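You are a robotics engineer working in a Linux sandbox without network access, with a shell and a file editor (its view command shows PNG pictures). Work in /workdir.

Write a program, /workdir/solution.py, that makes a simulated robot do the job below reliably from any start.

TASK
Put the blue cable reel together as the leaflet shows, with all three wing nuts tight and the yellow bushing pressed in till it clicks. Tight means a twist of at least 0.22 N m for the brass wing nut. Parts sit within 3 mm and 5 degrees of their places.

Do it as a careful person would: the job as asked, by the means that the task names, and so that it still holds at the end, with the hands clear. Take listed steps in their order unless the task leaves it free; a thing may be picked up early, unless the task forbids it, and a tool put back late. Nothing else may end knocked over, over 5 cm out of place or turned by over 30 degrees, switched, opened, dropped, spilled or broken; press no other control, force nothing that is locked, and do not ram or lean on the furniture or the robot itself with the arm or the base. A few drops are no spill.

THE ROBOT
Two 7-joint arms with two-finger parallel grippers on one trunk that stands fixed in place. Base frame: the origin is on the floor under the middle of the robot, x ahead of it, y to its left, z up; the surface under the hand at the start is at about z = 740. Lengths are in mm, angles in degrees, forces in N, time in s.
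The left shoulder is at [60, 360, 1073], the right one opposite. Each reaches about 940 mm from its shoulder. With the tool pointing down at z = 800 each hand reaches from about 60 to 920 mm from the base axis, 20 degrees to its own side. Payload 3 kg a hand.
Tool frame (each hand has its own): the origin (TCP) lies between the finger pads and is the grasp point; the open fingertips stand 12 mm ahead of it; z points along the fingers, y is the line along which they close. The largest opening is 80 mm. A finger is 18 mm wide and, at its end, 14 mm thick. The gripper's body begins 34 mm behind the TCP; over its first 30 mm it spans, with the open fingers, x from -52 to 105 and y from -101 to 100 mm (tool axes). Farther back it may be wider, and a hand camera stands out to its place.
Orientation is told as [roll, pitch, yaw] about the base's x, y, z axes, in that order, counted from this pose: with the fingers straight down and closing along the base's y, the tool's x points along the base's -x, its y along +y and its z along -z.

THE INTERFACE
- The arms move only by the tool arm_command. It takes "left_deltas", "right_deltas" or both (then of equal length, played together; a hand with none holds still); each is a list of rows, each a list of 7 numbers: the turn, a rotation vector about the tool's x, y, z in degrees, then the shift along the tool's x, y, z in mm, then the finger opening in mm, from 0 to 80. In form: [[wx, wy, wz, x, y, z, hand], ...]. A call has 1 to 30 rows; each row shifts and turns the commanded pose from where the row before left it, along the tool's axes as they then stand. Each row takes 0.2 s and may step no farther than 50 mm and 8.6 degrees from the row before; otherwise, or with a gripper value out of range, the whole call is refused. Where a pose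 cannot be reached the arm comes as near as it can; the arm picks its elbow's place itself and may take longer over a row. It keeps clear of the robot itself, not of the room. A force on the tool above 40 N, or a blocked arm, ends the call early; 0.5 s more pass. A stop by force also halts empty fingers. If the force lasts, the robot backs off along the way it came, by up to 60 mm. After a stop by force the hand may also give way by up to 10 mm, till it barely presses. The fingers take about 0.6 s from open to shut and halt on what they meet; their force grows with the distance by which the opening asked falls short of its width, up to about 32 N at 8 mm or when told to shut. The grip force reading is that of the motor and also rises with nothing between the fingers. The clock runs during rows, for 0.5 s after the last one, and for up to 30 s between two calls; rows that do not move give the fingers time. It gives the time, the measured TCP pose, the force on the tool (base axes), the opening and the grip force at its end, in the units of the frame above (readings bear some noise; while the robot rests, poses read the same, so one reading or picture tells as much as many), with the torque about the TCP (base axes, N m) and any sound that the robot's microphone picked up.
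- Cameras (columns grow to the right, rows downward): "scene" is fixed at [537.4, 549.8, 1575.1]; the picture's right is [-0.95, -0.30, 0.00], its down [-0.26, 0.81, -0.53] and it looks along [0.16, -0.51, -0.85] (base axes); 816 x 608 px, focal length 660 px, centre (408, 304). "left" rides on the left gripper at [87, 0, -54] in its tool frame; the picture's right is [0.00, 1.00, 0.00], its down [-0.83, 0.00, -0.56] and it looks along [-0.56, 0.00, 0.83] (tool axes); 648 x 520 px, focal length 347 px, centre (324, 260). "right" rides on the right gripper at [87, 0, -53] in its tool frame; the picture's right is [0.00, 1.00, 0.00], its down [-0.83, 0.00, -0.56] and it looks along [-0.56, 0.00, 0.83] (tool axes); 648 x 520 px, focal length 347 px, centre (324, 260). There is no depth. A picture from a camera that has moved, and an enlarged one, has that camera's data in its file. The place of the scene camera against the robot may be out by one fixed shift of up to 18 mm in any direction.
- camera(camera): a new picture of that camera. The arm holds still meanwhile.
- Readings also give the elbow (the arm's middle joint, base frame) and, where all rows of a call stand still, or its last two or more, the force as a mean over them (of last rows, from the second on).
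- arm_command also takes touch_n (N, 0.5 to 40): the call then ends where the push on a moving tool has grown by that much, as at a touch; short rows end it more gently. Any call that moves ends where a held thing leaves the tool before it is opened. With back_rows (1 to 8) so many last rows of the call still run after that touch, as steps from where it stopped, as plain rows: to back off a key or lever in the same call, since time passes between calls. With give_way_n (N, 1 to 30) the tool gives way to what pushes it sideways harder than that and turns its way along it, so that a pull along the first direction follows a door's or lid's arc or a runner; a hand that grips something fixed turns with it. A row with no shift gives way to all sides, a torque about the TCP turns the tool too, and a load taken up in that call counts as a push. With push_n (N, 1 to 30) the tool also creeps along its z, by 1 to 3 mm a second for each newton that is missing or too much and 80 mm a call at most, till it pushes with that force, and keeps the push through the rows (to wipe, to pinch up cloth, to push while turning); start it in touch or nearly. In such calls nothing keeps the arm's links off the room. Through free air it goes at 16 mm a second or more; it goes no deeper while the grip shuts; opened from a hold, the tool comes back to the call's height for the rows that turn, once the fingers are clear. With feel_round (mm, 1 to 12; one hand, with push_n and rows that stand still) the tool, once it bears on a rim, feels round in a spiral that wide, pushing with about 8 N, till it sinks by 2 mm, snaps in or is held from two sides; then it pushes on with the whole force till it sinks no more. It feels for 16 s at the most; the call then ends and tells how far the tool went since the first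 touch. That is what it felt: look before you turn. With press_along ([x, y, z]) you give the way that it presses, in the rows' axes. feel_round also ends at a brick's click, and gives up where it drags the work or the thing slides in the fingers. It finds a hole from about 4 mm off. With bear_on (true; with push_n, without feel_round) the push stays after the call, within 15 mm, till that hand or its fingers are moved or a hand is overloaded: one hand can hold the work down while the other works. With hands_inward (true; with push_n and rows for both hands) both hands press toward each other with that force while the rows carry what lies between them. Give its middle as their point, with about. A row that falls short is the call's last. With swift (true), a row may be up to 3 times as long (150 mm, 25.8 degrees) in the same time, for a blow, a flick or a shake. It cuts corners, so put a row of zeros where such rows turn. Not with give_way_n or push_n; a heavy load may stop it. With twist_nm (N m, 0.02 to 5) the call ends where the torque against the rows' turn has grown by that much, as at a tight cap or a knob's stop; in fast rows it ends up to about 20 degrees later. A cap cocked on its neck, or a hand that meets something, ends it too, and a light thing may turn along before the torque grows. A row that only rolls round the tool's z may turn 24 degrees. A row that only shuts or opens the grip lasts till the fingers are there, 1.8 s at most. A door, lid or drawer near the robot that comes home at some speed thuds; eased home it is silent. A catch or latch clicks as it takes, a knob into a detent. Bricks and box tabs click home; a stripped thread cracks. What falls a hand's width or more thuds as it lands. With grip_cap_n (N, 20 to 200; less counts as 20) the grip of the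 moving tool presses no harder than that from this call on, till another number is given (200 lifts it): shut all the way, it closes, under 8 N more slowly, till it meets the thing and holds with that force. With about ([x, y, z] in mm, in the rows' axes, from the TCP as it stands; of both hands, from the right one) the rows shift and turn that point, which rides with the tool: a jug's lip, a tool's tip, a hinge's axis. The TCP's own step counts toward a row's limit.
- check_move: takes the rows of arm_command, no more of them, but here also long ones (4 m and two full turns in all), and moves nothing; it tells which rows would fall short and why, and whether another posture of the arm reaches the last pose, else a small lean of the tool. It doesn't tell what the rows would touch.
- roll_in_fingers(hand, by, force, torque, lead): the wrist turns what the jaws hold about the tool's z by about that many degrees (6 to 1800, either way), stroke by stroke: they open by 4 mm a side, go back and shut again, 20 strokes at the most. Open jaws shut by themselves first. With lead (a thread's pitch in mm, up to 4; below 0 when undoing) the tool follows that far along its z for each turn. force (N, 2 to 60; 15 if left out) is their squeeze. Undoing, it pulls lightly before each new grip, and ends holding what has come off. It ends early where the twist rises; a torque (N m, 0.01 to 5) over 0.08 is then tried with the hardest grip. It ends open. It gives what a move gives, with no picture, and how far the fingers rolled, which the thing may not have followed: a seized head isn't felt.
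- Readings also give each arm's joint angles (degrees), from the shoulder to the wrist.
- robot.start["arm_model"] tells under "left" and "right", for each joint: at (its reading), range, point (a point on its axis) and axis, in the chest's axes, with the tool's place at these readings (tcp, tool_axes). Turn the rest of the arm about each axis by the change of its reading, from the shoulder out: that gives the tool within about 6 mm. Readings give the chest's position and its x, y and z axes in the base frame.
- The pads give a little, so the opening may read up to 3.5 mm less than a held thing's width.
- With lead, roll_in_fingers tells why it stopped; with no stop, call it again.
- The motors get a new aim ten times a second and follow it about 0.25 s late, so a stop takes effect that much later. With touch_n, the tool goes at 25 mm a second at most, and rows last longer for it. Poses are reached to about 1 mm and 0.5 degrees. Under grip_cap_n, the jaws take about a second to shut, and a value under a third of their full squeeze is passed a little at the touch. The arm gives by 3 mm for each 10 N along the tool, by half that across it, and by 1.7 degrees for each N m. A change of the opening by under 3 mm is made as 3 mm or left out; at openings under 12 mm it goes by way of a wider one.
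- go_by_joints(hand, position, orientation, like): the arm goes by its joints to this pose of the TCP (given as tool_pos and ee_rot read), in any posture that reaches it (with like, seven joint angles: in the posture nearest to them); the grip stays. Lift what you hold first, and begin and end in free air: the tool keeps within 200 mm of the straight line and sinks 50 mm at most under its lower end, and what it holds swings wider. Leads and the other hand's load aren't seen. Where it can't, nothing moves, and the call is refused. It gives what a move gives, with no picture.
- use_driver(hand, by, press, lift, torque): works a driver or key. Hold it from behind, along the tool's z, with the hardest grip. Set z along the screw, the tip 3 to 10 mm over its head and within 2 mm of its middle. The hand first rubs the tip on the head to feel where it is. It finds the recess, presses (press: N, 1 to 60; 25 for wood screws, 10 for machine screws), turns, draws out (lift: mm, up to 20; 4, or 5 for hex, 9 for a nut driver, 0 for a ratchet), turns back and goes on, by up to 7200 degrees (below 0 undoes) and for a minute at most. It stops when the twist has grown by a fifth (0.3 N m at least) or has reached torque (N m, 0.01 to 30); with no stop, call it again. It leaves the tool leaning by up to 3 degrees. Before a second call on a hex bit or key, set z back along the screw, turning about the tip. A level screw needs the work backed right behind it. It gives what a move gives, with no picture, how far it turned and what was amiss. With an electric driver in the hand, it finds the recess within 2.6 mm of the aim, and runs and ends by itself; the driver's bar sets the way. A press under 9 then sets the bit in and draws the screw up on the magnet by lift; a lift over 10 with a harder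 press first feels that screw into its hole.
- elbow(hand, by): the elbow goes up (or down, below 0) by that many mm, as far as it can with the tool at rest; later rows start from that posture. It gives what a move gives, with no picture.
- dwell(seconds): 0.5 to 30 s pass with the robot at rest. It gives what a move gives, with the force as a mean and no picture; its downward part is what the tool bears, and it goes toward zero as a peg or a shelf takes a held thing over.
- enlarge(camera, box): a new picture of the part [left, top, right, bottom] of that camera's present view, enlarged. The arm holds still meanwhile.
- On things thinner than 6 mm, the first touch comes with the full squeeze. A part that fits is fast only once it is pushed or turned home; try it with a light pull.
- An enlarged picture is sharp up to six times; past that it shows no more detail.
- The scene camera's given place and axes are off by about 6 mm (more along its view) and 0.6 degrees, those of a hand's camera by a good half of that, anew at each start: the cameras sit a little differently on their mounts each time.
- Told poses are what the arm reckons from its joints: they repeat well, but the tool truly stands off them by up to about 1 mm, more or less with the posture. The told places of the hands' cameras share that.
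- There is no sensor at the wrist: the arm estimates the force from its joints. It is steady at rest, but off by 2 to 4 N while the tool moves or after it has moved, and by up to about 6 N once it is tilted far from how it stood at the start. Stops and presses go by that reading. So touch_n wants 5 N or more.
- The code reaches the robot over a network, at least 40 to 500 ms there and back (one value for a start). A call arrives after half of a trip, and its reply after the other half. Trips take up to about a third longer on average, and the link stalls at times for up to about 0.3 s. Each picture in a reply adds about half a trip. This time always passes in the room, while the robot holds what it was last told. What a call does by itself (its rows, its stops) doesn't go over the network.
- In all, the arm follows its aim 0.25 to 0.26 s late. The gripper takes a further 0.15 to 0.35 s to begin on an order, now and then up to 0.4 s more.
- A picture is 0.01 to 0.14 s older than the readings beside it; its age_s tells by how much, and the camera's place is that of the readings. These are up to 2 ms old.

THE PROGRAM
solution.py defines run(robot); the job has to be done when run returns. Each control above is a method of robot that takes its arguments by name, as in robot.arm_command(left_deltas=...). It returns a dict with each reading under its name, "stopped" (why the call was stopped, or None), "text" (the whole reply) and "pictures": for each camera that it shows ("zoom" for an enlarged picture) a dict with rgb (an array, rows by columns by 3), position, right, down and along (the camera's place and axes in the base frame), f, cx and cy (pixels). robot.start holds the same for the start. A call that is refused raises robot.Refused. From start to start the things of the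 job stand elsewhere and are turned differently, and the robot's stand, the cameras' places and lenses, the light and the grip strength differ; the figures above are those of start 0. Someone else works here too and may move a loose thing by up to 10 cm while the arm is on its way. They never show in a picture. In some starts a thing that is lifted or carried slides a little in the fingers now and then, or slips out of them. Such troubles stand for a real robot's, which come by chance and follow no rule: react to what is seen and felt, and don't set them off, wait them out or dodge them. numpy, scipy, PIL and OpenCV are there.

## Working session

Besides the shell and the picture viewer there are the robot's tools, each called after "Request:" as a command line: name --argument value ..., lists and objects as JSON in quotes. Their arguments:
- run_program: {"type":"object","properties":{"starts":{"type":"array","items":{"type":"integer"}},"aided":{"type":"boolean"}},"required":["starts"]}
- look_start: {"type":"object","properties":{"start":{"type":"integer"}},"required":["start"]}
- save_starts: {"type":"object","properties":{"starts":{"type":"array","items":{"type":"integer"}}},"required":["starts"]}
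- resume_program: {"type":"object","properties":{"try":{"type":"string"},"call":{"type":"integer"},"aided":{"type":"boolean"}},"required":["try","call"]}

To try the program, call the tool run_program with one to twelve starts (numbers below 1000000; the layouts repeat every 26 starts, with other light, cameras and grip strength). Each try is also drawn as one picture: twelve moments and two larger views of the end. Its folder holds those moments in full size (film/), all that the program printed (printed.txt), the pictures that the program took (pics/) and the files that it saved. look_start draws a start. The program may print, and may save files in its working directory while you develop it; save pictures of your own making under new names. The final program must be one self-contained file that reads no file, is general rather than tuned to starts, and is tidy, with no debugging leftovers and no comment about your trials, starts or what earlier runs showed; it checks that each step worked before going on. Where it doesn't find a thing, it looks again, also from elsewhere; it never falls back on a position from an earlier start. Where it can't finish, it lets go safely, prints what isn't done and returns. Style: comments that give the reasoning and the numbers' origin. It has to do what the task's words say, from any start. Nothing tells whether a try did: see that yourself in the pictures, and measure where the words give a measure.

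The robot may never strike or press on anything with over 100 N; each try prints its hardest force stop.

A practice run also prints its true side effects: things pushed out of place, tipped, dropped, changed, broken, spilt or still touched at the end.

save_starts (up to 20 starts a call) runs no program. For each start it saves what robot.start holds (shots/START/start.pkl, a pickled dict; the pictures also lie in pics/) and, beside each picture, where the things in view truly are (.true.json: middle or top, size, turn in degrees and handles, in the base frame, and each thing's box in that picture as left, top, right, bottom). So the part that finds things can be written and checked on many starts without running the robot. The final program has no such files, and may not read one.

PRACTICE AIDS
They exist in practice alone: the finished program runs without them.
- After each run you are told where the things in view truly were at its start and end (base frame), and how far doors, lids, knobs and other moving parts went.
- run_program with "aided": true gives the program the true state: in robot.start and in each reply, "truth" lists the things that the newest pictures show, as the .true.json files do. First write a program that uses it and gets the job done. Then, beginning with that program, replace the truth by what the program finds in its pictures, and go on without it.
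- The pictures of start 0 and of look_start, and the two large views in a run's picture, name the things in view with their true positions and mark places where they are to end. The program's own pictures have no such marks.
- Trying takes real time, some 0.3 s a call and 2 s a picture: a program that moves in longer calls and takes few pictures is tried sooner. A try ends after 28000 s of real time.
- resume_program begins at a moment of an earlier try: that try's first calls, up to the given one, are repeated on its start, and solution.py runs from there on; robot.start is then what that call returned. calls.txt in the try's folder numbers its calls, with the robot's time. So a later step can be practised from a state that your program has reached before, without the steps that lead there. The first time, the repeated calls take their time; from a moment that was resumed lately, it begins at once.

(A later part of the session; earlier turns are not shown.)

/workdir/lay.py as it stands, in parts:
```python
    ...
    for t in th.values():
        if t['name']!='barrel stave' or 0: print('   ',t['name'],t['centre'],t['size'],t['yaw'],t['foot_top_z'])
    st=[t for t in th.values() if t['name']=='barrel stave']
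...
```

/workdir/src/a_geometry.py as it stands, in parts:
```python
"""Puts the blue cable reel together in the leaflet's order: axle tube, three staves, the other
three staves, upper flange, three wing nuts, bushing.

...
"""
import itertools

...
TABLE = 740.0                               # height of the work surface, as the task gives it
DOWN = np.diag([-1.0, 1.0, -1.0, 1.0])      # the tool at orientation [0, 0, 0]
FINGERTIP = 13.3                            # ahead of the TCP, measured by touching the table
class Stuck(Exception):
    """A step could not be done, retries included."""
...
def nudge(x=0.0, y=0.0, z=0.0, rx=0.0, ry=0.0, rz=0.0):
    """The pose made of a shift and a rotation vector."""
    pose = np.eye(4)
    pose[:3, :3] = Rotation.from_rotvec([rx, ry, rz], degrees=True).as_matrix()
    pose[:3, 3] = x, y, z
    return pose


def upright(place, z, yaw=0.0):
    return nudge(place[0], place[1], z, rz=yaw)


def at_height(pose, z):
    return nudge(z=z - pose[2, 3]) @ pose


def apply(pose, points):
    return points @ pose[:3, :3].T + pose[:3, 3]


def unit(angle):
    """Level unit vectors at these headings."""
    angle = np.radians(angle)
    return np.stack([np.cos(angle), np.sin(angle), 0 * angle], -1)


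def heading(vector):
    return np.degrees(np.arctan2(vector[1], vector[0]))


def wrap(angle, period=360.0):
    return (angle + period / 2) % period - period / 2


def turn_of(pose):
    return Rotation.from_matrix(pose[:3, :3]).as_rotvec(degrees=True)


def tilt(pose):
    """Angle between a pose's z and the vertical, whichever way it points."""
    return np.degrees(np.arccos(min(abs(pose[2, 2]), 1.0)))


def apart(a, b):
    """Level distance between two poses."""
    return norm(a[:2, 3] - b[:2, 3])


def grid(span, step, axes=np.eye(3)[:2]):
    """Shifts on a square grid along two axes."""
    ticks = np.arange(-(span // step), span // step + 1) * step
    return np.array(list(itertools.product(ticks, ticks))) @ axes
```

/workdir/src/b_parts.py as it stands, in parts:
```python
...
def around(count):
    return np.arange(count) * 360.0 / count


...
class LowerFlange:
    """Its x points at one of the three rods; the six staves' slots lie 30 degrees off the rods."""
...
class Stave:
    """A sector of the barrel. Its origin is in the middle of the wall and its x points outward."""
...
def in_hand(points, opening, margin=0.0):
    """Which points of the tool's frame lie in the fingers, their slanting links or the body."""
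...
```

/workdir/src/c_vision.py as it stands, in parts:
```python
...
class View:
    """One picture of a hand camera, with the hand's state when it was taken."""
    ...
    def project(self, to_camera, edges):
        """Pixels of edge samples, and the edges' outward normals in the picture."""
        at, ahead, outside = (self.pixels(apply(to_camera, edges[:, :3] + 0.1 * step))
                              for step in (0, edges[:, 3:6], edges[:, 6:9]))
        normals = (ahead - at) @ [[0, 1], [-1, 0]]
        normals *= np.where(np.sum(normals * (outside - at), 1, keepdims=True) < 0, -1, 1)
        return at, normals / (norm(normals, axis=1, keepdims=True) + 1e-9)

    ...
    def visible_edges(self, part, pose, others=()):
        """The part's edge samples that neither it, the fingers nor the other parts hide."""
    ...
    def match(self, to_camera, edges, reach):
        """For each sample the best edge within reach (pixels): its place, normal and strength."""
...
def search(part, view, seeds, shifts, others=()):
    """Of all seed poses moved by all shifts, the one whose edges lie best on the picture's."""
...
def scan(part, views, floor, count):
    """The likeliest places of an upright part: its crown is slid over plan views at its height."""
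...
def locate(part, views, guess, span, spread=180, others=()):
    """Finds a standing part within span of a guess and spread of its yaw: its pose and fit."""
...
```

```bash
cd /workdir && cat > src/d_arm.py <<'EOF'
# ---------------------------------------------------------------- moving

CRUISE = 975.0      # TCP height at which even a held stave clears the rods and the finished reel
REACH = 800.0       # level reach from a shoulder with the fingers down, from the task's figures


def hand_pose(place, yaw, lean=np.zeros(3)):
    """The tool pointing down at a yaw, then leaned by a level rotation vector. The camera looks along the yaw."""
    return nudge(*place, *lean) @ nudge(rz=yaw) @ DOWN


def yaw_and_lean(tool):
    """The inverse of hand_pose."""
    axis = np.cross(UP, -tool[:3, 2])
    lean = axis / (norm(axis) + 1e-12) * tilt(tool)
    return heading((nudge(0, 0, 0, *-lean) @ tool @ DOWN)[:3, 0]), lean


class Arm:
    def __init__(self, robot, side):
        self.robot, self.side = robot, side
        self.outward = 1 if side == "left" else -1
        self.shoulder = nudge(60, 360 * self.outward, 1073)
        self.mount = np.eye(4)              # the camera's true place against its told one
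        self.grip = 80.0
        self.note(robot.start)
        self.aim = self.pose                # where the next row starts from

    def note(self, reply):
        self.pose = nudge(*reply[self.side + "_tool_pos"])
        self.pose[:3, :3] = Rotation.from_euler("xyz", reply[self.side + "_ee_rot"], degrees=True).as_matrix()
        self.pose = self.pose @ DOWN
        self.width = reply[self.side + "_grip_width"]
        self.force = np.array(reply[self.side + "_force"])
        self.torque = np.array(reply[self.side + "_ft_torque"])

    def wrist(self, tool):
        """The last joint's angle from the middle of its range: it follows the yaw less the arm's bearing."""
        bearing = heading(tool[:3, 3] - self.shoulder[:3, 3])
        return wrap(yaw_and_lean(tool)[0] - bearing + 45 * self.outward)

    def path(self, start, goal, step, turn):
        """Poses on a straight line, turning the way round that avoids the wrist's stop."""
        (yaw, lean), (goal_yaw, goal_lean) = yaw_and_lean(start), yaw_and_lean(goal)
        swing = self.wrist(goal) - self.wrist(start)
        swing += wrap(goal_yaw - yaw - swing)
        shift = goal[:3, 3] - start[:3, 3]
        count = int(max(norm(shift) / step, np.hypot(swing, norm(goal_lean - lean)) / turn) - 1e-6) + 1
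        return [hand_pose(start[:3, 3] + shift * part, yaw + swing * part, lean + (goal_lean - lean) * part)
                for part in np.arange(1, count + 1) / count]

    def rows(self, poses):
        steps = [inv(a) @ b for a, b in zip([self.aim] + poses, poses)]
        return [[*np.round([*turn_of(step), *step[:3, 3]], 4).tolist(), float(self.grip)] for step in steps]

    def command(self, rows, **options):
        """Plays rows; the reply's text covers all the calls that this takes."""
        text = ""
        for first in range(0, len(rows), 30):
            reply = self.robot.arm_command(**{self.side + "_deltas": rows[first:first + 30]}, **options)
            self.note(reply)
            text += reply["text"]
            if reply["stopped"] or "out of reach" in reply["text"]:
                break
        return {**reply, "text": text}

    def move(self, goal=None, grip=None, step=45.0, turn=8.0, rest=0, **options):
        """A straight move, followed by rest rows. Returns the robot's reply."""
        goal = self.aim if goal is None else goal
        self.grip = self.grip if grip is None else grip
        way = inv(self.aim) @ goal
        reply = self.command(self.rows(self.path(self.aim, goal, step, turn) + [goal] * rest), **options)
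        miss = inv(goal) @ self.pose
        if reply["stopped"] or "out of reach" in reply["text"] or "push_n" in options:
            self.aim = self.pose
        elif norm(way[:3, 3]) > 3 or norm(turn_of(way)) > 3:
            # Part of the miss is lasting, more so after a long way; the next move makes up for that part.
            self.aim = goal @ nudge(*miss[:3, 3] * (0.8 if norm(way[:3, 3]) > 60 else 0.35), *0.3 * turn_of(miss))
        else:
            self.aim = goal
        return reply

    def go(self, goal, **options):
        """A move through free air, which has to arrive."""
        reply = self.move(goal, **options)
        if norm(self.pose[:3, 3] - goal[:3, 3]) > 6 or norm(turn_of(inv(goal) @ self.pose)) > 4:
            if "left the tool" in reply["text"]:
                raise Dropped
            raise Stuck(f"the {self.side} hand did not get to {goal[:3, 3].round()}: {reply['stopped'] or 'out of reach'}")

    def rise(self, z=CRUISE):
        if self.pose[2, 3] < z - 3:
            self.go(at_height(self.aim, z))

    def travel(self, goal, grip=None, z=CRUISE):
        """Up, across and down, so that the hand passes over everything on the table."""
        self.rise(z)
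        self.go(at_height(goal, max(z, goal[2, 3])), grip=grip, rest=int(goal[2, 3] >= z))
        if goal[2, 3] < z:
            self.go(goal, rest=1)

    def reaches(self, *goals):
        """Whether the hand can go through these poses in turn, clear of the robot itself."""
        poses = []
        for start, goal in zip([self.aim, *goals], goals):
            poses += self.path(start, goal, 400, 75)
        return "fall short" not in self.robot.check_move(**{self.side + "_deltas": self.rows(poses)[:30]})["text"]

    def set_grip(self, opening):
        self.move(grip=opening, rest=2)

    def look(self):
        return View(self.robot.camera(camera=self.side)["pictures"][self.side], self)

    def within_reach(self, tool, slack=30):
        """The pose, drawn in towards the shoulder if need be."""
        offset = (tool - self.shoulder)[:2, 3]
        return nudge(*offset * min((REACH - slack) / norm(offset) - 1, 0)) @ tool

    def park(self):
        self.travel(hand_pose((480, 400 * self.outward, 1000), 0))


class Dropped(Exception):
    """The part is no longer in the fingers."""


EOF
cat > src/e_job.py <<'EOF'
# ---------------------------------------------------------------- the job

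class Comb:
    """The stand that the staves come in; only ever an obstacle. Its x is the staves' x."""
    name, radius, height = "comb", 138.0, 24.0

    @staticmethod
    def solid(points):
        return (abs(points[..., 0]) < 97) & (abs(points[..., 1]) < 102) & (abs(points[..., 2] - 12) < 12)


class Thing:
    def __init__(self, part, pose):
        self.part, self.pose = part, pose


@functools.lru_cache(None)
def cloud(part):
    """Points that fill a part, close enough together to catch a rod."""
    across, up = np.arange(-part.radius, part.radius + 1, 3.0), np.arange(part.height - 0.5, 0, -4.0)
    points = np.stack(np.meshgrid(across, across, up), -1).reshape(-1, 3)
    return points[part.solid(points)]


def is_clear(tool, opening, obstacles, margin=4.0):
    """Whether the hand, and the room behind it, is clear of the obstacles."""
    return not any(in_hand(apply(inv(tool) @ pose, cloud(part)), opening, margin).any()
                   for part, pose in obstacles if apart(pose, tool) < part.radius + 170)


# For each part: the opening to come with, the width read when it is held, the height of the grip
# over its foot, and the opening at which to let go of it among its neighbours.
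Grip = collections.namedtuple("Grip", "opening width height release")
GRIPS = {Tube: Grip(56, 31.8, 83, 44), Stave: Grip(30, 7.2, 92, 20), UpperFlange: Grip(70, 44.8, 29.5, 60),
         Nut: Grip(30, 13.6, 15.5, 24), Bushing: Grip(64, 39.0, 26, 48)}

# The least share of a part's edges that has to be met in a picture. Wrong places meet about half.
SURE = {LowerFlange: 0.55, UpperFlange: 0.6, Tube: 0.6, Stave: 0.62, Nut: 0.45, Bushing: 0.65, Rod: 0.4}


def grasps(part):
    """Poses of the tool in the part's frame, each with its cost."""
    above = GRIPS[part].height * UP
    if part is Stave:
        # Off the middle, or leaning, the hand gets to the back of the comb too.
        return [(nudge(*Stave.axis) @ nudge(rz=offset) @ hand_pose(above - Stave.axis, yaw, (along, across, 0)),
                 abs(offset) * 3 + abs(along) * 6 + abs(across) * 20)
                for yaw in (-90, 90) for offset in (0, -10, 10) for along in (0, -8, 8, -15, 15)
                for across in (0, -3, -6, 3, 6)]
    if part is Nut:
        # The pads hold the hub; the wings fit between them up to 30 degrees askew.
        return [(hand_pose(above, yaw + askew), abs(askew) * 10) for yaw in (0, 180) for askew in (0, -18, 18)]
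    return [(hand_pose(above, yaw), 0) for yaw in around(12)]


def leaning_grasps(part):
    """For a small part under the reel's rim: the hand leans 22 degrees towards its camera."""
    yaws = around(24) if part is Bushing else [90 * k + askew for k in range(4) for askew in (0, -22, 22)]
    return [(hand_pose((GRIPS[part].height + 1.5) * UP, yaw, 22 * unit(yaw - 90)), 0) for yaw in yaws]


class Assembly:
    def __init__(self, robot):
        self.left, self.right = self.arms = Arm(robot, "left"), Arm(robot, "right")
        self.reel = None        # pose of the lower flange
        self.fitted = []        # (part, pose in the lower flange's frame) of all that is in place
        self.loose = []         # the things on the table

    # ---- what is where

    def arm_for(self, pose):
        """The hand on that side of the reel, with the other one out of its way."""
        arm, other = self.arms if pose[1, 3] > 0 else self.arms[::-1]
        if other.pose[1, 3] * other.outward < 350 or other.pose[2, 3] < CRUISE:
            other.park()
        return arm

    def on_reel(self):
        return [(part, self.reel @ pose) for part, pose in self.fitted]

    def obstacles(self, but=None):
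        return ([(LowerFlange, self.reel)] + self.on_reel()
                + [(thing.part, thing.pose) for thing in self.loose if thing is not but])

    def things(self, part):
        return [thing for thing in self.loose if thing.part is part]

    def look_round(self, arm, place):
        """Two pictures of the table round a place: from the robot's side, and from the arm's own."""
        views = []
        for yaw, back in ((0, 110), (-80 * arm.outward, 70)):
            arm.travel(arm.within_reach(hand_pose((*(place - back * unit(yaw)[:2]), 1015), yaw), 60), grip=80)
            views.append(arm.look())
        return views

    @staticmethod
    def detect(part, views, count):
        """Up to count standing parts of a kind, the surest first."""
        floor = TABLE + 8 * (part is Stave)     # the comb's base is 8 mm thick
        found = [locate(part, views, guess, 9, 6 if part is Stave else 180)
                 for guess in scan(part, views, floor, count + 3)]
        poses = []
        for pose, share in sorted(found, key=lambda item: -item[1]):
            if share > SURE[part] and all(apart(pose, other) > part.radius for other in poses):
                poses.append(pose)
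        return poses[:count]

    def survey(self):
        """Finds all parts, looking from more places for as long as one is missing."""
        wanted = {LowerFlange: 1, UpperFlange: 1, Tube: 1, Stave: 6, Nut: 3, Bushing: 1}
        found = {part: [] for part in wanted}
        views = []
        for x, y in ((710, 230), (780, 120), (720, 350)):
            for side in (-1, 1):
                views += self.look_round(self.arm_for(nudge(y=side)), np.array([x, side * y]))
            found = {part: found[part] if len(found[part]) == count else self.detect(part, views, count)
                     for part, count in wanted.items()}
            missing = [part.name for part, count in wanted.items() if len(found[part]) < count]
            if not missing:
                break
        else:
            raise Stuck("could not find every " + ", ".join(missing))
        self.reel = found.pop(LowerFlange)[0]
        self.loose = [Thing(part, pose) for part, poses in found.items() for pose in poses]
        middle = np.mean(found[Stave], 0)
        self.loose.append(Thing(Comb, upright(middle[:3, 3] - 4 * middle[:3, 0], TABLE, heading(middle[:3, 0]))))
        self.stave_side = nudge(y=middle[1, 3])

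    def find_again(self, arm, thing):
        """Looks for a thing that is not where it was; others of its kind do not count."""
        others = [pose for part, pose in self.obstacles(thing) if part is thing.part]
        views = []
        for shift in ((0, 0), (70, 0), (0, 120), (0, -120)):
            views += self.look_round(arm, thing.pose[:2, 3] + shift)
            for pose in self.detect(thing.part, views, len(others) + 1):
                if all(apart(pose, other) > 20 for other in others):
                    thing.pose = pose
                    return
        raise Stuck(f"lost the {thing.part.name}")

    def see_reel(self, views, held=()):
        """Updates the reel's pose from close pictures. False if it is not about where it was."""
        upper = [local for part, local in self.fitted if part is UpperFlange]
        part, local = (UpperFlange, upper[0]) if upper else (LowerFlange, np.eye(4))
        others = [item for item in self.on_reel() if item[0] is not part] + list(held)
        pose, share = locate(part, views, self.reel @ local, 12, 8, others)
        if share > SURE[part]:
            self.reel = at_height(pose @ inv(local), TABLE)
        return share > SURE[part]

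    def look_at_reel(self, arm, yaw=0.0, z=CRUISE):
        """Finds the reel anew from straight above, also if it has been moved."""
        for _ in range(3):
            arm.travel(arm.within_reach(hand_pose((*(self.reel[:3, 3] - 40 * unit(yaw))[:2], z), yaw)))
            view = arm.look()
            if self.see_reel([view]):
                return view
            part, local = next((item for item in self.fitted if item[0] is UpperFlange), (LowerFlange, np.eye(4)))
            for guess in scan(part, [view], TABLE + local[2, 3], 2):
                if apart(guess, self.reel) < 150:
                    yaw_before = heading((self.reel @ local)[:3, 0])
                    pose = locate(part, [view], guess @ nudge(rz=yaw_before), 12)[0]
                    self.reel = at_height(pose @ inv(local), TABLE)
                    break
            z += 25
        raise Stuck("lost sight of the reel")

    # ---- getting ready

    def best_place(self):
        """Where the reel is in reach of both hands and leaves the most room round the other parts."""
        stave_arm, other_arm = self.arms if self.stave_side[1, 3] > 0 else self.arms[::-1]
        room = {Nut: 115, Bushing: 75}      # from the rim, for the hand's body beside them

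        def cost(place):
            # The farthest stave stands 72 mm beyond the middle.
            total = (3 * max(apart(place, stave_arm.shoulder) - (REACH - 85), 0)
                     + 3 * max(apart(place, other_arm.shoulder) - (REACH - 35), 0) + 0.03 * apart(place, self.reel))
            way = np.linspace(self.reel[:2, 3], place[:2, 3], 10)
            for thing in self.loose:
                points = apply(thing.pose, cloud(thing.part)[::7])[:, :2]
                gaps = norm(points[:, None] - way, axis=2).min(0) - LowerFlange.radius
                total += 50 * max(min(12, gaps[0] - 2) - gaps.min(), 0)
                if thing.part in room:
                    total += max(room[thing.part] - apart(place, thing.pose) + LowerFlange.radius, 0) / 2
            return total

        # No nearer than x = 670, where the arms still have room to work side by side.
        return min((upright((x, y), TABLE) for x in range(670, 810, 5) for y in range(-60, 81, 5)), key=cost)

    def draw_reel_near(self):
        """Slides the lower flange into the hands' common reach by one of its rods."""
        arm = self.arm_for(self.stave_side)
        for _ in range(3):
            self.look_at_reel(arm)
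            shift = (self.best_place() - self.reel)[:3, 3]
            if norm(shift) < 12:
                return
            # Drawn by the leading rod, the flange follows without turning.
            rod = max(apply(self.reel, LowerFlange.rods), key=lambda rod: rod @ shift)
            yaw = heading(rod - self.reel[:3, 3])
            tool = min((hand_pose(rod + 100 * UP, yaw + flip) for flip in (0, 180)), key=lambda t: abs(arm.wrist(t)))
            arm.travel(at_height(tool, TABLE + 150), grip=36)
            before = self.reel
            if not self.see_reel([arm.look()]):
                continue
            tool = self.reel @ inv(before) @ tool
            arm.go(at_height(tool, TABLE + 150))
            if not arm.move(tool, step=8, touch_n=8)["stopped"]:
                arm.set_grip(0)
                if arm.width > 3:
                    arm.move(nudge(*shift) @ arm.aim, step=8, touch_n=12)
                    self.reel = nudge(*(arm.pose - tool)[:2, 3]) @ self.reel
                arm.set_grip(30)
        self.look_at_reel(arm)

    def calibrate_cameras(self):
        for arm in (self.arm_for(nudge(y=-self.stave_side[1, 3])), None):
            arm = arm or self.arm_for(self.stave_side)
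            views = [self.look_at_reel(arm, yaw * arm.outward, z) for yaw, z in ((55, 950), (-25, 975), (-110, 930), (-190, 960))]
            self.reel, share = calibrate(views, self.reel)
            if share < SURE[LowerFlange]:
                raise Stuck(f"the {arm.side} camera's pictures do not agree")

    # ---- taking a part

    def choose_grasp(self, arm, thing, options, targets=()):
        """The best grasp that is clear and in reach, both where the thing is and at one of the targets."""
        grip, obstacles = GRIPS[thing.part], self.obstacles(thing)
        ranked = []
        for (grasp, cost), target in itertools.product(options, targets or [None]):
            tools = [pose @ grasp for pose in (thing.pose, target) if pose is not None]
            # The wrist joint, 210 mm behind the TCP, is what has to be within the arm's reach.
            stretch = max(apart(tool @ nudge(z=-210), arm.shoulder) for tool in tools) - REACH
            wrist = max(abs(arm.wrist(tool)) for tool in tools)
            if stretch < 12 and wrist < 170:
                ranked.append((cost + 10 * max(stretch + 8, 0) + wrist / 3 + 5 * max(wrist - 145, 0), grasp, target, tools))
        tries = 0
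        for _, grasp, target, tools in sorted(ranked, key=lambda item: item[0]):
            if is_clear(tools[0], grip.opening, obstacles) and all(is_clear(tool, grip.release, obstacles, 1) for tool in tools[1:]):
                if arm.reaches(*[at_height(tool, z) for tool in tools for z in (CRUISE, tool[2, 3], CRUISE)]):
                    return grasp, target
                tries += 1
                if tries > 12:
                    break
        return None, None

    def grip(self, arm, thing, grasp):
        """Looks closely and grips. False if the thing was not there; its pose is then found anew."""
        part, grip = thing.part, GRIPS[thing.part]
        opening = 50 if part is Nut and abs(grasp[0, 1]) > 0.8 else grip.opening       # across the wings
        # Beside the reel a leaning hand has to come in along its fingers.
        way = UP if part is Stave else -(thing.pose @ grasp)[:3, 2]
        hover = nudge(*way * (32 + part.height - grip.height)) @ thing.pose @ grasp
        arm.travel(nudge(*way * (CRUISE - hover[2, 3]) / way[2]) @ hover, grip=opening)
        arm.go(hover, rest=2)
        pose, share = locate(part, [arm.look()], thing.pose, 12, 16 if part.symmetry else 0)
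        if part is Stave:
            pose, share = fit(part, [arm.look()], pose, (2, 2, 1, 1.5, 1.5, 3))
        if share > SURE[part]:
            thing.pose = pose
            tool = pose @ grasp
            if is_clear(tool, opening, self.obstacles(thing), 1):
                arm.go(nudge(*way * (18 + part.height - grip.height)) @ tool)
                if not arm.move(tool, step=5, rest=1, touch_n=8)["stopped"]:
                    arm.set_grip(0)
                    if opening > grip.opening and arm.width > 25 or abs(arm.width - grip.width) < 3:
                        return True
                    arm.set_grip(opening)
        arm.go(nudge(*way * (CRUISE - arm.pose[2, 3]) / way[2]) @ arm.aim)
        self.find_again(arm, thing)
        return False

    def move_aside(self, arm, thing):
        """Takes a small part from under the reel's rim and sets it down where there is room."""
        def cost(place):
            gaps = [apart(place, pose) - part.radius - (130 if part in (LowerFlange, UpperFlange) else 50)
                    for part, pose in self.obstacles(thing)]
            return apart(place, thing.pose) - 10 * min(min(gaps), 0)

        place = min((upright((x, y * arm.outward), TABLE) for x in range(590, 760, 10) for y in range(180, 400, 10)), key=cost)
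        shift = nudge(*(place - thing.pose)[:2, 3])
        grasp, _ = self.choose_grasp(arm, thing, leaning_grasps(thing.part), [shift @ thing.pose])
        if grasp is None:
            raise Stuck(f"no room to grip the {thing.part.name}")
        if self.grip(arm, thing, grasp):
            taken = arm.pose
            arm.go(taken @ nudge(z=(taken[2, 3] - CRUISE) / abs(taken[2, 2])))
            arm.travel(nudge(z=10) @ shift @ taken)
            arm.move(nudge(z=-2) @ shift @ taken, step=3, touch_n=5)
            arm.set_grip(arm.width + 20)
            thing.pose = shift @ thing.pose
            arm.rise()

    def take(self, thing, targets):
        """Picks a thing up so that it can go to one of the targets (poses in the reel's frame).

        Returns the arm, the thing's pose in the tool's frame and the target.
        """
        for _ in range(6):
            arm = self.arm_for(thing.pose)
            grasp, target = self.choose_grasp(arm, thing, grasps(thing.part), [self.reel @ t for t in targets])
            if grasp is None and thing.part in (Nut, Bushing):
                self.move_aside(arm, thing)
            elif grasp is None:
                raise Stuck(f"no way to grip the {thing.part.name}")
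            elif self.grip(arm, thing, grasp):
                held = inv(arm.pose) @ thing.pose
                # The pads centre what they hold, and square a stave up.
                held = nudge(y=(inv(grasp) - held)[1, 3]) @ held if thing.part is not Stave else nudge(x=(held - inv(grasp))[0, 3]) @ inv(grasp)
                arm.go(nudge(z=25) @ arm.aim, step=6)
                return arm, held, inv(self.reel) @ target
        raise Stuck(f"could not grip the {thing.part.name}")

    # ---- putting a part in its place

    @staticmethod
    def see_held(view, part, held):
        """The pose of a part in the fingers, where it can slide and swing between the pads."""
        if abs(view.opening - GRIPS[part].width) > 4:
            raise Dropped
        tool = view.tool
        seeds = [tool @ nudge(ry=swing) @ held for swing in range(-12, 13, 2)]
        rough = search(part, view, seeds, grid(8, 1, tool[:3, [0, 2]].T))
        fits = [fit(part, [view], start, (3, 0.7, 3, 0.7, 3, 2 if part.symmetry else 0), frame=tool)
                for start in (tool @ held, rough)]
        pose, share = fits[1] if fits[1][1] > fits[0][1] + 0.05 else fits[0]
        return inv(tool) @ pose if share > 0.4 else held

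    def aim_at(self, arm, part, held, target, height):
        """Holds the part at a height over its target, and looks at both. Returns its pose in the tool."""
        for _ in range(2):
            over = nudge(z=height) @ self.reel @ target @ inv(held)
            if apart(arm.pose, over) > 15:
                arm.travel(over)
            else:
                arm.go(over, step=20, rest=2)
            view = arm.look()
            held = self.see_held(view, part, held)
            if part is UpperFlange or self.see_reel([view], [(part, view.tool @ held)]):
                return held
            self.look_at_reel(arm)
        raise Stuck("lost sight of the reel")

    def lower(self, arm, held, target, entry, touch):
        """Lowers the held part by touch from entry mm over its target. Returns how high it stays."""
        seat = self.reel @ target @ inv(held)
        arm.go(nudge(z=entry + 8) @ seat, step=10, rest=1)
        arm.go(nudge(z=entry + 3) @ seat, step=3, rest=1)
        arm.move(nudge(z=-4) @ seat, step=3, touch_n=touch)
        if arm.width < 3:
            raise Dropped
        return (arm.pose - seat)[2, 3]

    def is_seated(self, arm, thing, target):
        """Lets go, and checks in a picture that the part is within the task's 3 mm and 5 degrees."""
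        part = thing.part
        arm.set_grip(GRIPS[part].release)
        arm.go(nudge(z=40) @ arm.aim, step=10, rest=2)
        view, goal = arm.look(), self.reel @ target
        others = [item for item in self.on_reel() if item[0] is not UpperFlange]
        thing.pose, share = fit(part, [view], goal, (2, 2, 2, 1.5, 1.5, 2 if part.symmetry else 0), others)
        miss = inv(goal) @ thing.pose
        return share > SURE[part] and norm(miss[:3, 3]) < 3 and norm(turn_of(miss)) < 4

    def put_in(self, thing, targets, heights, entry, touch=6):
        """Takes a thing to one of its places. heights: where to look on the way; entry: where it starts to bear."""
        for _ in range(4):
            try:
                arm, held, target = self.take(thing, targets)
                for attempt in range(5):
                    for height in heights[-1 if attempt else 0:]:
                        held = self.aim_at(arm, thing.part, held, target, height)
                    if self.lower(arm, held, target, entry, touch) < 2.5:
                        break
                    arm.go(nudge(z=12) @ arm.aim, step=6)
                else:
                    raise Stuck(f"the {thing.part.name} does not go into its place")
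                if self.is_seated(arm, thing, target):
                    self.loose.remove(thing)
                    self.fitted.append((thing.part, target))
                    return arm
            except Dropped:
                self.find_again(self.arm_for(thing.pose), thing)
        raise Stuck(f"the {thing.part.name} does not stay in its place")

    # ---- the leaflet's steps

    def fit_tube(self):
        # The spigot stands 13 mm proud of the tube's seat.
        self.put_in(self.things(Tube)[0], [nudge(z=17, rz=yaw) for yaw in around(12)], (115, 28), 13)

    def fit_staves(self):
        """The three on the far side first, as the leaflet shows, then the near ones."""
        yaw = heading(self.reel[:3, 0])
        for angle in sorted(around(6) + 30, key=lambda angle: abs(wrap(angle + yaw))):
            slot = nudge(z=8, rz=angle) @ nudge(*-Stave.axis)
            shoulder = self.arm_for(self.stave_side).shoulder
            stave = min(self.things(Stave), key=lambda thing: apart(thing.pose, shoulder))
            self.put_in(stave, [slot], (130, 22), 9)

    def fit_upper_flange(self):
        flange = self.things(UpperFlange)[0]
        self.look_at_reel(self.arm_for(flange.pose))
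        # The rods' tips meet its underside 19 mm before it seats.
        self.put_in(flange, [nudge(z=96, rz=yaw) for yaw in around(3)], (45,), 20, touch=8)

    def hold_reel(self, holder, rod):
        """Presses the reel down with shut fingers, leaning away from the hand that turns a nut."""
        centre = at_height(self.reel, TABLE + 111)[:3, 3]       # on the upper flange's plate
        # At least 130 degrees round from the rod the two hands clear each other.
        angles = [angle for angle in around(36) if abs(wrap(angle - heading(rod - centre))) >= 130]
        for angle in sorted(angles, key=lambda angle: abs(wrap(angle - 95 * holder.outward))):
            tool = hand_pose(centre + 96 * unit(angle) + 14 * UP, angle + 180, 38 * unit(angle + 90))
            outside = nudge(*60 * unit(angle)) @ at_height(tool, CRUISE)
            if holder.reaches(outside, tool):
                holder.travel(outside, grip=0)
                holder.go(nudge(z=15) @ tool, rest=1)
                if holder.move(nudge(z=-12) @ tool, step=3, touch_n=6)["stopped"]:
                    holder.move(rest=5, push_n=10, bear_on=True, press_along=(-holder.pose[2, :3]).tolist())
                    return outside
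        raise Stuck("the other hand cannot hold the reel")

    def start_nut(self, arm, held, target):
        """Sets the held nut on its rod, whose tip then reaches 5 mm into it. Returns the rod's pose."""
        for _ in range(4):
            held = self.aim_at(arm, Nut, held, target, 26)
            view = arm.look()
            rod, share = locate(Rod, [view], at_height(self.reel @ target, TABLE), 4, 0, [(Nut, view.tool @ held)])
            here = inv(self.reel) @ nudge(*(rod - self.reel @ target)[:2, 3]) @ self.reel @ target if share > SURE[Rod] else target
            height = self.lower(arm, held, here, 11, 5)
            if height > 9:
                arm.move(rest=3, push_n=4, feel_round=2)
                height = (arm.pose @ held)[2, 3] - (self.reel @ here)[2, 3]
            if 3 < height < 9:
                return arm.pose @ held
            arm.go(nudge(z=15) @ arm.aim, step=6)
        raise Stuck("the wing nut does not go on its rod")

    def wind_back(self, arm, start):
        """Lets go of the nut, turns back over its wings and takes a new grip."""
        arm.set_grip(GRIPS[Nut].release)
        arm.go(at_height(arm.aim, start[2, 3] + 22), rest=1)
        back = arm.wrist(start) - arm.wrist(arm.aim)
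        arm.move(nudge(*arm.aim[:3, 3]) @ nudge(rz=back) @ nudge(*-arm.aim[:3, 3]) @ arm.aim, turn=22)
        arm.go(nudge(z=14) @ start)
        if arm.move(start, step=5, touch_n=10)["stopped"]:
            raise Stuck("the fingers land on the wing nut")
        arm.set_grip(0)
        if arm.width < 9:
            raise Stuck("the wing nut is not on its rod")

    def screw_down(self, arm, holder, nut):
        """Half turns, clockwise from above, until the twist shows that the nut is tight.

        The thread has a pitch of 1 mm and some 12 half turns. Past the seat the twist grows by
        0.003 N m a degree; the reading has a bias and scatters by 0.07 N m.
        """
        start, free, strained, outside = arm.pose, [], [], None
        for stroke in range(22):
            if stroke == 3:
                outside = self.hold_reel(holder, nut[:3, 3])
            if stroke < 9:
                # The first turns need a light push to catch the thread.
                options = {"push_n": 3} if stroke < 3 else {}
                arm.move(arm.aim @ nudge(rz=179), turn=15, twist_nm=0.4, **options)
            else:
                for step in range(12):
                    arm.move(arm.aim @ nudge(rz=15), turn=5, rest=2)
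                    # In the first 30 degrees the fingers are only catching up with the wings.
                    if stroke == 9 and step > 1:
                        free.append(arm.torque[2])
                    elif step > 1 or strained:
                        strained.append(arm.torque[2] - np.median(free))
                    if len(strained) > 3 and sorted(strained[-4:])[1] > 0.33 or arm.width > 17.5:
                        arm.set_grip(GRIPS[Nut].release)
                        arm.rise()
                        holder.go(nudge(z=15) @ holder.aim)
                        holder.go(outside)
                        return
            if stroke == 0:
                top = arm.pose[2, 3]
            # The grip follows the nut down, but keeps the fingertips off the flange.
            self.wind_back(arm, at_height(start, max(top - 0.4 * (stroke + 1), top - 4.5)))
        raise Stuck("a wing nut does not get tight")

    def fit_nuts(self):
        rods = sorted(LowerFlange.rods, key=lambda rod: apply(self.reel, rod)[1])
        for rod, nut in zip(rods, sorted(self.things(Nut), key=lambda thing: thing.pose[1, 3])):
            for _ in range(4):
                try:
                    arm, held, _ = self.take(nut, [])
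                    holder = self.arms[arm is self.left]
                    # The half turns are centred so that the camera stays on the side away from the holder.
                    tool = hand_pose(apply(self.reel, rod) + 111 * UP, 85 * arm.outward * -1 + 90)
                    target = inv(self.reel) @ upright(tool[:3, 3], tool[2, 3], heading((tool @ held)[:3, 0]))
                    self.screw_down(arm, holder, self.start_nut(arm, held, target))
                    break
                except Dropped:
                    self.find_again(self.arm_for(nut.pose), nut)
            else:
                raise Stuck("a wing nut keeps slipping")
            self.loose.remove(nut)
            self.fitted.append((Nut, inv(self.reel) @ upright(apply(self.reel, rod), TABLE + 111, yaw_and_lean(arm.pose)[0])))

    def fit_bushing(self):
        bushing = self.things(Bushing)[0]
        # Dropped in the collar it rests 1 mm over its seat, with its cap 12 mm over its foot.
        arm = self.put_in(bushing, [nudge(z=116, rz=yaw) for yaw in around(12)], (30,), 11)
        top = apply(self.reel, 138 * UP)
        tool = hand_pose(top + FINGERTIP * UP, yaw_and_lean(arm.pose)[0])
        # Opened by 22 mm, the fingertips bear on the cap on both sides of its bore.
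        arm.go(nudge(z=8) @ tool, grip=22, rest=3)
        heard, rest = "", arm.force[2]
        heard += arm.move(nudge(z=-6) @ tool, step=2, touch_n=6)["text"]
        while "snap" not in heard and "click" not in heard and arm.force[2] - rest < 36 and arm.aim[2, 3] > tool[2, 3] - 20:
            heard += arm.move(nudge(z=-1.5) @ arm.aim, rest=1)["text"]
        arm.rise()
        if "snap" not in heard and "click" not in heard:
            raise Stuck("the bushing did not click")


def run(robot):
    job = Assembly(robot)
    steps = [("finding the parts", job.survey), ("drawing the lower flange near", job.draw_reel_near),
             ("checking the cameras", job.calibrate_cameras), ("axle tube", job.fit_tube),
             ("drawing the lower flange near", job.draw_reel_near), ("staves", job.fit_staves),
             ("upper flange", job.fit_upper_flange), ("wing nuts", job.fit_nuts), ("bushing", job.fit_bushing)]
    for index, (name, step) in enumerate(steps):
        try:
            step()
        except Stuck as reason:
            print(f"Stopped: {reason}. Not done: {', '.join(name for name, _ in steps[index:])}.")
            break
    else:
        print("The reel is together.")
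    for arm in job.arms:
        arm.park()
EOF
sed -i 's/^import itertools/import collections\nimport functools\nimport itertools/' src/a_geometry.py
cat > dev/wrap.py <<'EOF'


# ================= DEV WRAPPER =================
import pickle as _pk, sys as _sys, traceback as _tb, time as _time
np.set_printoptions(precision=1,suppress=True,linewidth=220)
_S=dict(n=0,truth={},views=[],fits=[])
_NAMES={'lower flange':'lower reel flange','upper flange':'upper reel flange','axle tube':'axle tube','stave':'barrel stave','wing nut':'brass wing nut','bushing':'axle bushing'}
def _d(T): return '%s y%.1f t%.1f'%(T[:3,3],heading(T[:3,0]),tilt(T))
def _who(k=2):
    f=_sys._getframe(k); out=[]
    while f and len(out)<2:
        n=f.f_code.co_name
        if n not in('move','go','command','set_grip','rise','travel','<listcomp>','<lambda>','w','look','<genexpr>') and not n.startswith('_'): out.append(n)
        f=f.f_back
    return '<'.join(out)
class _Robot:
    def __init__(s,r): s.r=r; s.start=r.start; s.Refused=r.Refused
    def __getattr__(s,name):
        def w(**kw):
            r=getattr(s.r,name)(**kw); _S['n']+=1; _S['last']=r
            if name=='camera': _S['truth']=r.get('truth',[])
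            if name=='check_move' and 'fall short' in r['text']: print(_S['n'],'check',r['text'][:170].replace('\n',' '))
            return r
        return w
_cmd=Arm.command
def _command(s,rows,**kw):
    r=_cmd(s,rows,**kw)
    extra=[l for l in r['text'].split('\n') if not l.startswith(('t:','left_','right_','chest','left joints','right joints'))]
    y,l=yaw_and_lean(s.pose)
    print(_S['n'],s.side[0],_who(),s.pose[:3,3],'y%.1f l%.1f'%(y,norm(l)),'f',s.force,'m%.2f'%s.torque[2],'w',s.width,'q7 %d'%r[s.side+'_joint angles'][6],'t%d'%r['t'],' '.join(extra)[:260])
    return r
Arm.command=_command
_look=Arm.look
def _lk(s):
    v=_look(s); v.n=_S['n']; v.truth=_S['truth']
    _S['views'].append(dict(n=v.n,side=s.side,tool=v.tool,opening=v.opening,truth=v.truth,who=_who(),mount=s.mount)); return v
Arm.look=_lk
def _err(part,T,v):
    ts=[t for t in getattr(v,'truth',[]) if t['name']==_NAMES.get(part.name)]
    if not ts: return ''
    c=apply(T,np.array([-3.9 if part is Stave else 0,0,part.height/2])); t=min(ts,key=lambda t:norm(c-t['centre']))
    ye=wrap(heading(T[:3,0])-t['yaw']-(90 if part is Stave else 0),part.symmetry) if part.symmetry else 0
    return 'ERR %s y%.1f truetilt %s'%(c-t['centre'],ye,t.get('tilt'))
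_fit=fit
def fit(part,views,pose,sigma,others=(),frame=None):
    T,sh=_fit(part,views,pose,sigma,others,frame); who=_who()
    _S['fits'].append(dict(part=part.name,views=[v.n for v in views],T=T,T0=pose,share=sh,who=who,others=[(p.name,q) for p,q in others]))
    print('    fit',who,part.name,[v.n for v in views],'%.2f'%sh,_d(T),_err(part,T,views[-1]),('inhand %s %s'%((inv(frame)@T)[:3,3],turn_of(inv(frame)@T@inv(pose)@frame)) if frame is not None else ''))
    return T,sh
_cal=calibrate
def calibrate(views,pose):
    T,sh=_cal(views,pose); m=views[0].arm.mount
    print('    CAL',views[0].arm.side,'%.2f'%sh,m[:3,3],np.round(turn_of(m),2).tolist(),_d(T),_err(LowerFlange,T,views[-1])); _S['mount_'+views[0].arm.side]=m
    return T,sh
_run=run
def run(robot):
    try: _run(_Robot(robot))
    except Exception: _tb.print_exc(file=_sys.stdout)
    _S.pop('last',None); _pk.dump(_S,open('log.pkl','wb'))
EOF
cat > mk.sh <<'EOF'
#!/bin/bash
cd /workdir; if [ "$1" = final ]; then cat src/[a-e]*.py > solution.py; else cat src/[a-e]*.py dev/wrap.py $2 > solution.py; fi; python3 -m py_compile solution.py && wc -l solution.py
EOF
chmod +x mk.sh; ./mk.sh
```

```text
1232 solution.py
```

Request:
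run_program --starts '[0]' --aided true

```text
start 0: the program ran to its end; ended at 111 s after 31 calls; force stops 0; side effects: none; picture: runs/018_start0/film.png
truly, at the start (base frame, mm): lower reel flange middle [765.0, 8.0, 801.0], turned -101.0 degrees; barrel stave middle [698.0, 344.0, 795.0], turned -73.0 degrees; barrel stave middle [759.0, 362.0, 795.0], turned -73.0 degrees; barrel stave middle [819.0, 381.0, 795.0], turned -73.0 degrees; barrel stave middle [729.0, 244.0, 795.0], turned -73.0 degrees; barrel stave middle [789.0, 263.0, 795.0], turned -73.0 degrees; barrel stave middle [849.0, 281.0, 795.0], turned -73.0 degrees; axle tube middle [620.0, 215.0, 785.0], turned -95.0 degrees; upper reel flange middle [829.0, -282.0, 755.0], turned -84.0 degrees; axle bushing middle [652.0, -250.0, 751.0], turned -75.0 degrees; brass wing nut middle [578.0, 243.0, 749.0], turned -91.0 degrees; brass wing nut middle [566.0, 371.0, 749.0], turned -105.0 degrees; brass wing nut middle [648.0, -346.0, 749.0], turned -108.0 degrees; stave comb middle [775.0, 313.0, 752.0], turned -73.0 degrees
truly, at the end (base frame, mm): lower reel flange middle [765.0, 8.0, 801.0], turned -101.0 degrees; barrel stave middle [698.0, 344.0, 795.0], turned -73.0 degrees; barrel stave middle [759.0, 362.0, 795.0], turned -73.0 degrees; barrel stave middle [819.0, 381.0, 795.0], turned -73.0 degrees; barrel stave middle [729.0, 244.0, 795.0], turned -73.0 degrees; barrel stave middle [789.0, 263.0, 795.0], turned -73.0 degrees; barrel stave middle [849.0, 281.0, 795.0], turned -73.0 degrees; axle tube middle [620.0, 215.0, 785.0], turned -95.0 degrees; upper reel flange middle [829.0, -282.0, 755.0], turned -84.0 degrees; axle bushing middle [652.0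, -250.0, 751.0], turned -75.0 degrees; brass wing nut middle [578.0, 243.0, 749.0], turned -91.0 degrees; brass wing nut middle [566.0, 371.0, 749.0], turned -105.0 degrees; brass wing nut middle [648.0, -346.0, 749.0], turned -108.0 degrees; stave comb middle [775.0, 313.0, 752.0], turned -73.0 degrees
23, 25, 27, 29] 0.62 [793.2 265.7 748.3] y16.1 t0.0 ERR [0.4 1.6 0.8] y-0.9 truetilt 0 
    fit locate<detect stave [3, 5, 8, 10, 13, 15, 18, 20, 23, 25, 27, 29] 0.64 [852.5 284.  748.5] y17.0 t0.0 ERR [-0.2  1.9  1. ] y-0.0 truetilt 0 
    fit locate<detect stave [3, 5, 8, 10, 13, 15, 18, 20, 23, 25, 27, 29] 0.60 [763.9 365.6 748.1] y18.7 t0.0 ERR [1.2 2.3 0.6] y1.7 truetilt 0 
    fit locate<detect stave [3, 5, 8, 10, 13, 15, 18, 20, 23, 25, 27, 29] 0.65 [703.7 347.7 748.2] y19.6 t0.0 ERR [2.1 2.4 0.7] y2.6 truetilt 0 
    fit locate<detect stave [3, 5, 8, 10, 13, 15, 18, 20, 23, 25, 27, 29] 0.55 [823.2 383.3 748. ] y20.2 t0.0 ERR [0.6 1.  0.5] y3.2 truetilt 0 
    fit locate<detect stave [3, 5, 8, 10, 13, 15, 18, 20, 23, 25, 27, 29] 0.41 [713.9  80.6 748.1] y-179.0 t0.0 ERR [ -11.2 -163.3    0.6] y164.0 truetilt 0 
    fit locate<detect stave [3, 5, 8, 10, 13, 15, 18, 20, 23, 25, 27, 29] 0.22 [952.   91.3 748.1] y133.7 t0.0 ERR [ 105.7 -192.5    0.6] y116.7 truetilt 0 
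    fit locate<detect stave [3, 5, 8, 10, 13, 15, 18, 20, 23, 25, 27, 29] 0.34 [812.9  28.8 748. ] y1.4 t0.0 ERR [  80.  -215.3    0.5] y-15.6 truetilt 0 
    fit locate<detect wing nut [3, 5, 8, 10, 13, 15, 18, 20, 23, 25, 27, 29] 0.52 [ 646.3 -347.5  740.2] y72.5 t0.0 ERR [-1.7 -1.5  0.7] y0.5 truetilt 0 
    fit locate<detect wing nut [3, 5, 8, 10, 13, 15, 18, 20, 23, 25, 27, 29] 0.33 [581.1 242.1 740. ] y89.2 t0.0 ERR [ 3.1 -0.9  0.5] y0.2 truetilt 0 
    fit locate<detect wing nut [3, 5, 8, 10, 13, 15, 18, 20, 23, 25, 27, 29] 0.32 [569.7 375.2 740. ] y74.4 t0.0 ERR [3.7 4.2 0.5] y-0.6 truetilt 0 
    fit locate<detect wing nut [3, 5, 8, 10, 13, 15, 18, 20, 23, 25, 27, 29] 0.20 [839.4 -15.1 740.1] y32.7 t0.0 ERR [ 261.4 -258.1    0.6] y-56.3 truetilt 0 
    fit locate<detect wing nut [3, 5, 8, 10, 13, 15, 18, 20, 23, 25, 27, 29] 0.27 [837.4   9.6 740. ] y89.7 t0.0 ERR [ 259.4 -233.4    0.5] y0.7 truetilt 0 
    fit locate<detect wing nut [3, 5, 8, 10, 13, 15, 18, 20, 23, 25, 27, 29] 0.16 [ 641.  -255.8  740. ] y-51.0 t0.0 ERR [-7.  90.2  0.5] y57.0 truetilt 0 
Stopped: could not find every lower flange, upper flange, axle tube, stave, wing nut. Not done: finding the parts, drawing the lower flange near, checking the cameras, axle tube, drawing the lower flange near, staves, upper flange, wing nuts, bushing.
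30 l park<run [479.7 400.  999.7] y0.1 l0.2 f [ 1.2 -0.4 -0.2] m-0.07 w 80.1 q7 -12 t108 
31 r park<run [ 479.7 -400.4 1000.7] y-0.1 l0.2 f [1.1 1.7 0.5] m0.05 w 80.1 q7 -10 t111
```

```bash
cd /workdir && ls runs/018_start0 runs/018_start0/pics | head -20; python3 - <<'EOF'
s=open('src/e_job.py').read()
old=s[s.index("        found = [locate(part, views, guess, 9, 6"):s.index("        poses = []\n        for pose, share in sorted(found")]
new='''        found = []
        for guess in scan(part, views, floor, count + 3):
            # Each picture is fitted on its own, as the cameras need not be calibrated yet.
            seeing = [view for view in views if len(view.visible_edges(part, guess)) > 40]
            fits = sorted((locate(part, [view], guess, 10, 6 if part is Stave else 180) for view in seeing),
                          key=lambda item: -item[1])
            if fits:
                found.append((fits[0][0], np.mean([share for _, share in fits[:2]])))
'''
s=s.replace(old,new)
open('src/e_job.py','w').write(s)
EOF
cat > dev/off.py <<'EOF'
import sys,json,glob,pickle,time,os
from PIL import Image
exec(''.join(open(f).read() for f in sorted(glob.glob('/workdir/src/[a-e]*.py'))))
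np.set_printoptions(precision=2,suppress=True,linewidth=200)
PARTS={p.name:p for p in(LowerFlange,UpperFlange,Tube,Stave,Nut,Bushing,Rod,Comb)}
NAMES={LowerFlange:'lower reel flange',UpperFlange:'upper reel flange',Tube:'axle tube',Stave:'barrel stave',Nut:'brass wing nut',Bushing:'axle bushing'}
class FA:
    def __init__(s,side): s.mount=np.eye(4); s.side=side
class Run:
    def __init__(s,n,cal=True):
        s.dir=glob.glob('/workdir/runs/%03d_*'%n)[0]; s.log=pickle.load(open(glob.glob(s.dir+'/**/log.pkl',recursive=True)[0],'rb')); s.meta={m['n']:m for m in s.log['views']}; s.cal=cal; s.fits=s.log['fits']
    def view(s,n):
        m=s.meta[n]; f=s.dir+'/pics/%03d_%s.png'%(n,m['side']); d=json.load(open(f[:-4]+'.json')); d['rgb']=np.array(Image.open(f).convert('RGB'))
        a=FA(m['side']); a.pose=m['tool']; a.width=m['opening']
        if s.cal: a.mount=s.log.get('mount_'+m['side'],np.eye(4))
        v=View(d,a); v.n=n; v.truth=m['truth']; v.who=m['who']; return v
def truepose(part,t):
    T=upright(t['centre'],t['foot_top_z'][0],t['yaw']+(90 if part is Stave else 0))
    return T@nudge(x=3.9) if part is Stave else T
def overlay(v,items,S=1.0,others=(),gain=1,box=None):
    im=cv2.resize(np.clip(v.rgb*gain,0,255).astype(np.uint8),None,fx=S,fy=S,interpolation=cv2.INTER_CUBIC)
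    for j,(part,pose) in enumerate(items):
        E=v.visible_edges(part,pose,others)
        if not len(E): continue
        T=inv(v.pose)@pose; at=v.project(T,E)[0]; m,n,s=v.match(T,E,2); ok=(norm(m-at,axis=1)<1.2)&(s>FAINT)
        for q,o in zip((at+.5)*S-.5,ok): cv2.circle(im,(int(q[0]*16),int(q[1]*16)),16,(0,255,0) if o else (255,0,0),-1,cv2.LINE_AA,4)
    if box: im=im[int(box[1]*S):int(box[3]*S),int(box[0]*S):int(box[2]*S)].copy()
    cv2.putText(im,str(v.n),(4,14),0,0.5,(255,0,255),1)
    return im
def sheet(ims,cols,out='/workdir/pics/m.png'):
    ims=list(ims)
    while len(ims)%cols: ims.append(0*ims[0])
    Image.fromarray(np.vstack([np.hstack(ims[i:i+cols]) for i in range(0,len(ims),cols)])).save(out)
def desc(T): return 'xyz %s yaw %.1f tilt %.1f'%(T[:3,3],heading(T[:3,0]),tilt(T))
EOF
cat > dev/t4.py <<'EOF'
exec(open('/workdir/dev/off.py').read())
R=Run(18); vs=[R.view(n) for n in list(R.meta)[:4]]; items=[]
for k in SURE: SURE[k]=0
for part,c in {LowerFlange: 1, UpperFlange: 1, Tube: 1, Stave: 6, Nut: 3, Bushing: 1}.items():
    t=time.time(); floor=740+8*(part is Stave)
    for g in scan(part,vs,floor,c+3):
        f=[locate(part,[v],g,10,6 if part is Stave else 180) for v in vs if len(v.visible_edges(part,g))>40]
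        print(part.name,g[:2,3],['%.2f'%x[1] for x in f], desc(max(f,key=lambda x:x[1])[0]) if f else '')
    items+=[(part,p) for p in Assembly.detect(part,vs,c)]; print(time.time()-t)
sheet([overlay(v,items) for v in vs],2)
EOF
python3 dev/t4.py
```

```text
runs/018_start0:
calls.txt
film
film.png
log.pkl
pics
printed.txt
solution.py

runs/018_start0/pics:
000_left.json
000_left.png
000_right.json
000_right.png
000_scene.json
000_scene.png
003_right.json
003_right.png
006_right.json
006_right.pngTraceback (most recent call last):
  File "/workdir/dev/t4.py", line 2, in <module>
    R=Run(18); vs=[R.view(n) for n in list(R.meta)[:4]]; items=[]
                   ~~~~~~^^^
  File "<string>", line 13, in view
FileNotFoundError: [Errno 2] No such file or directory: '/workdir/runs/018_start0/pics/005_right.json'
```

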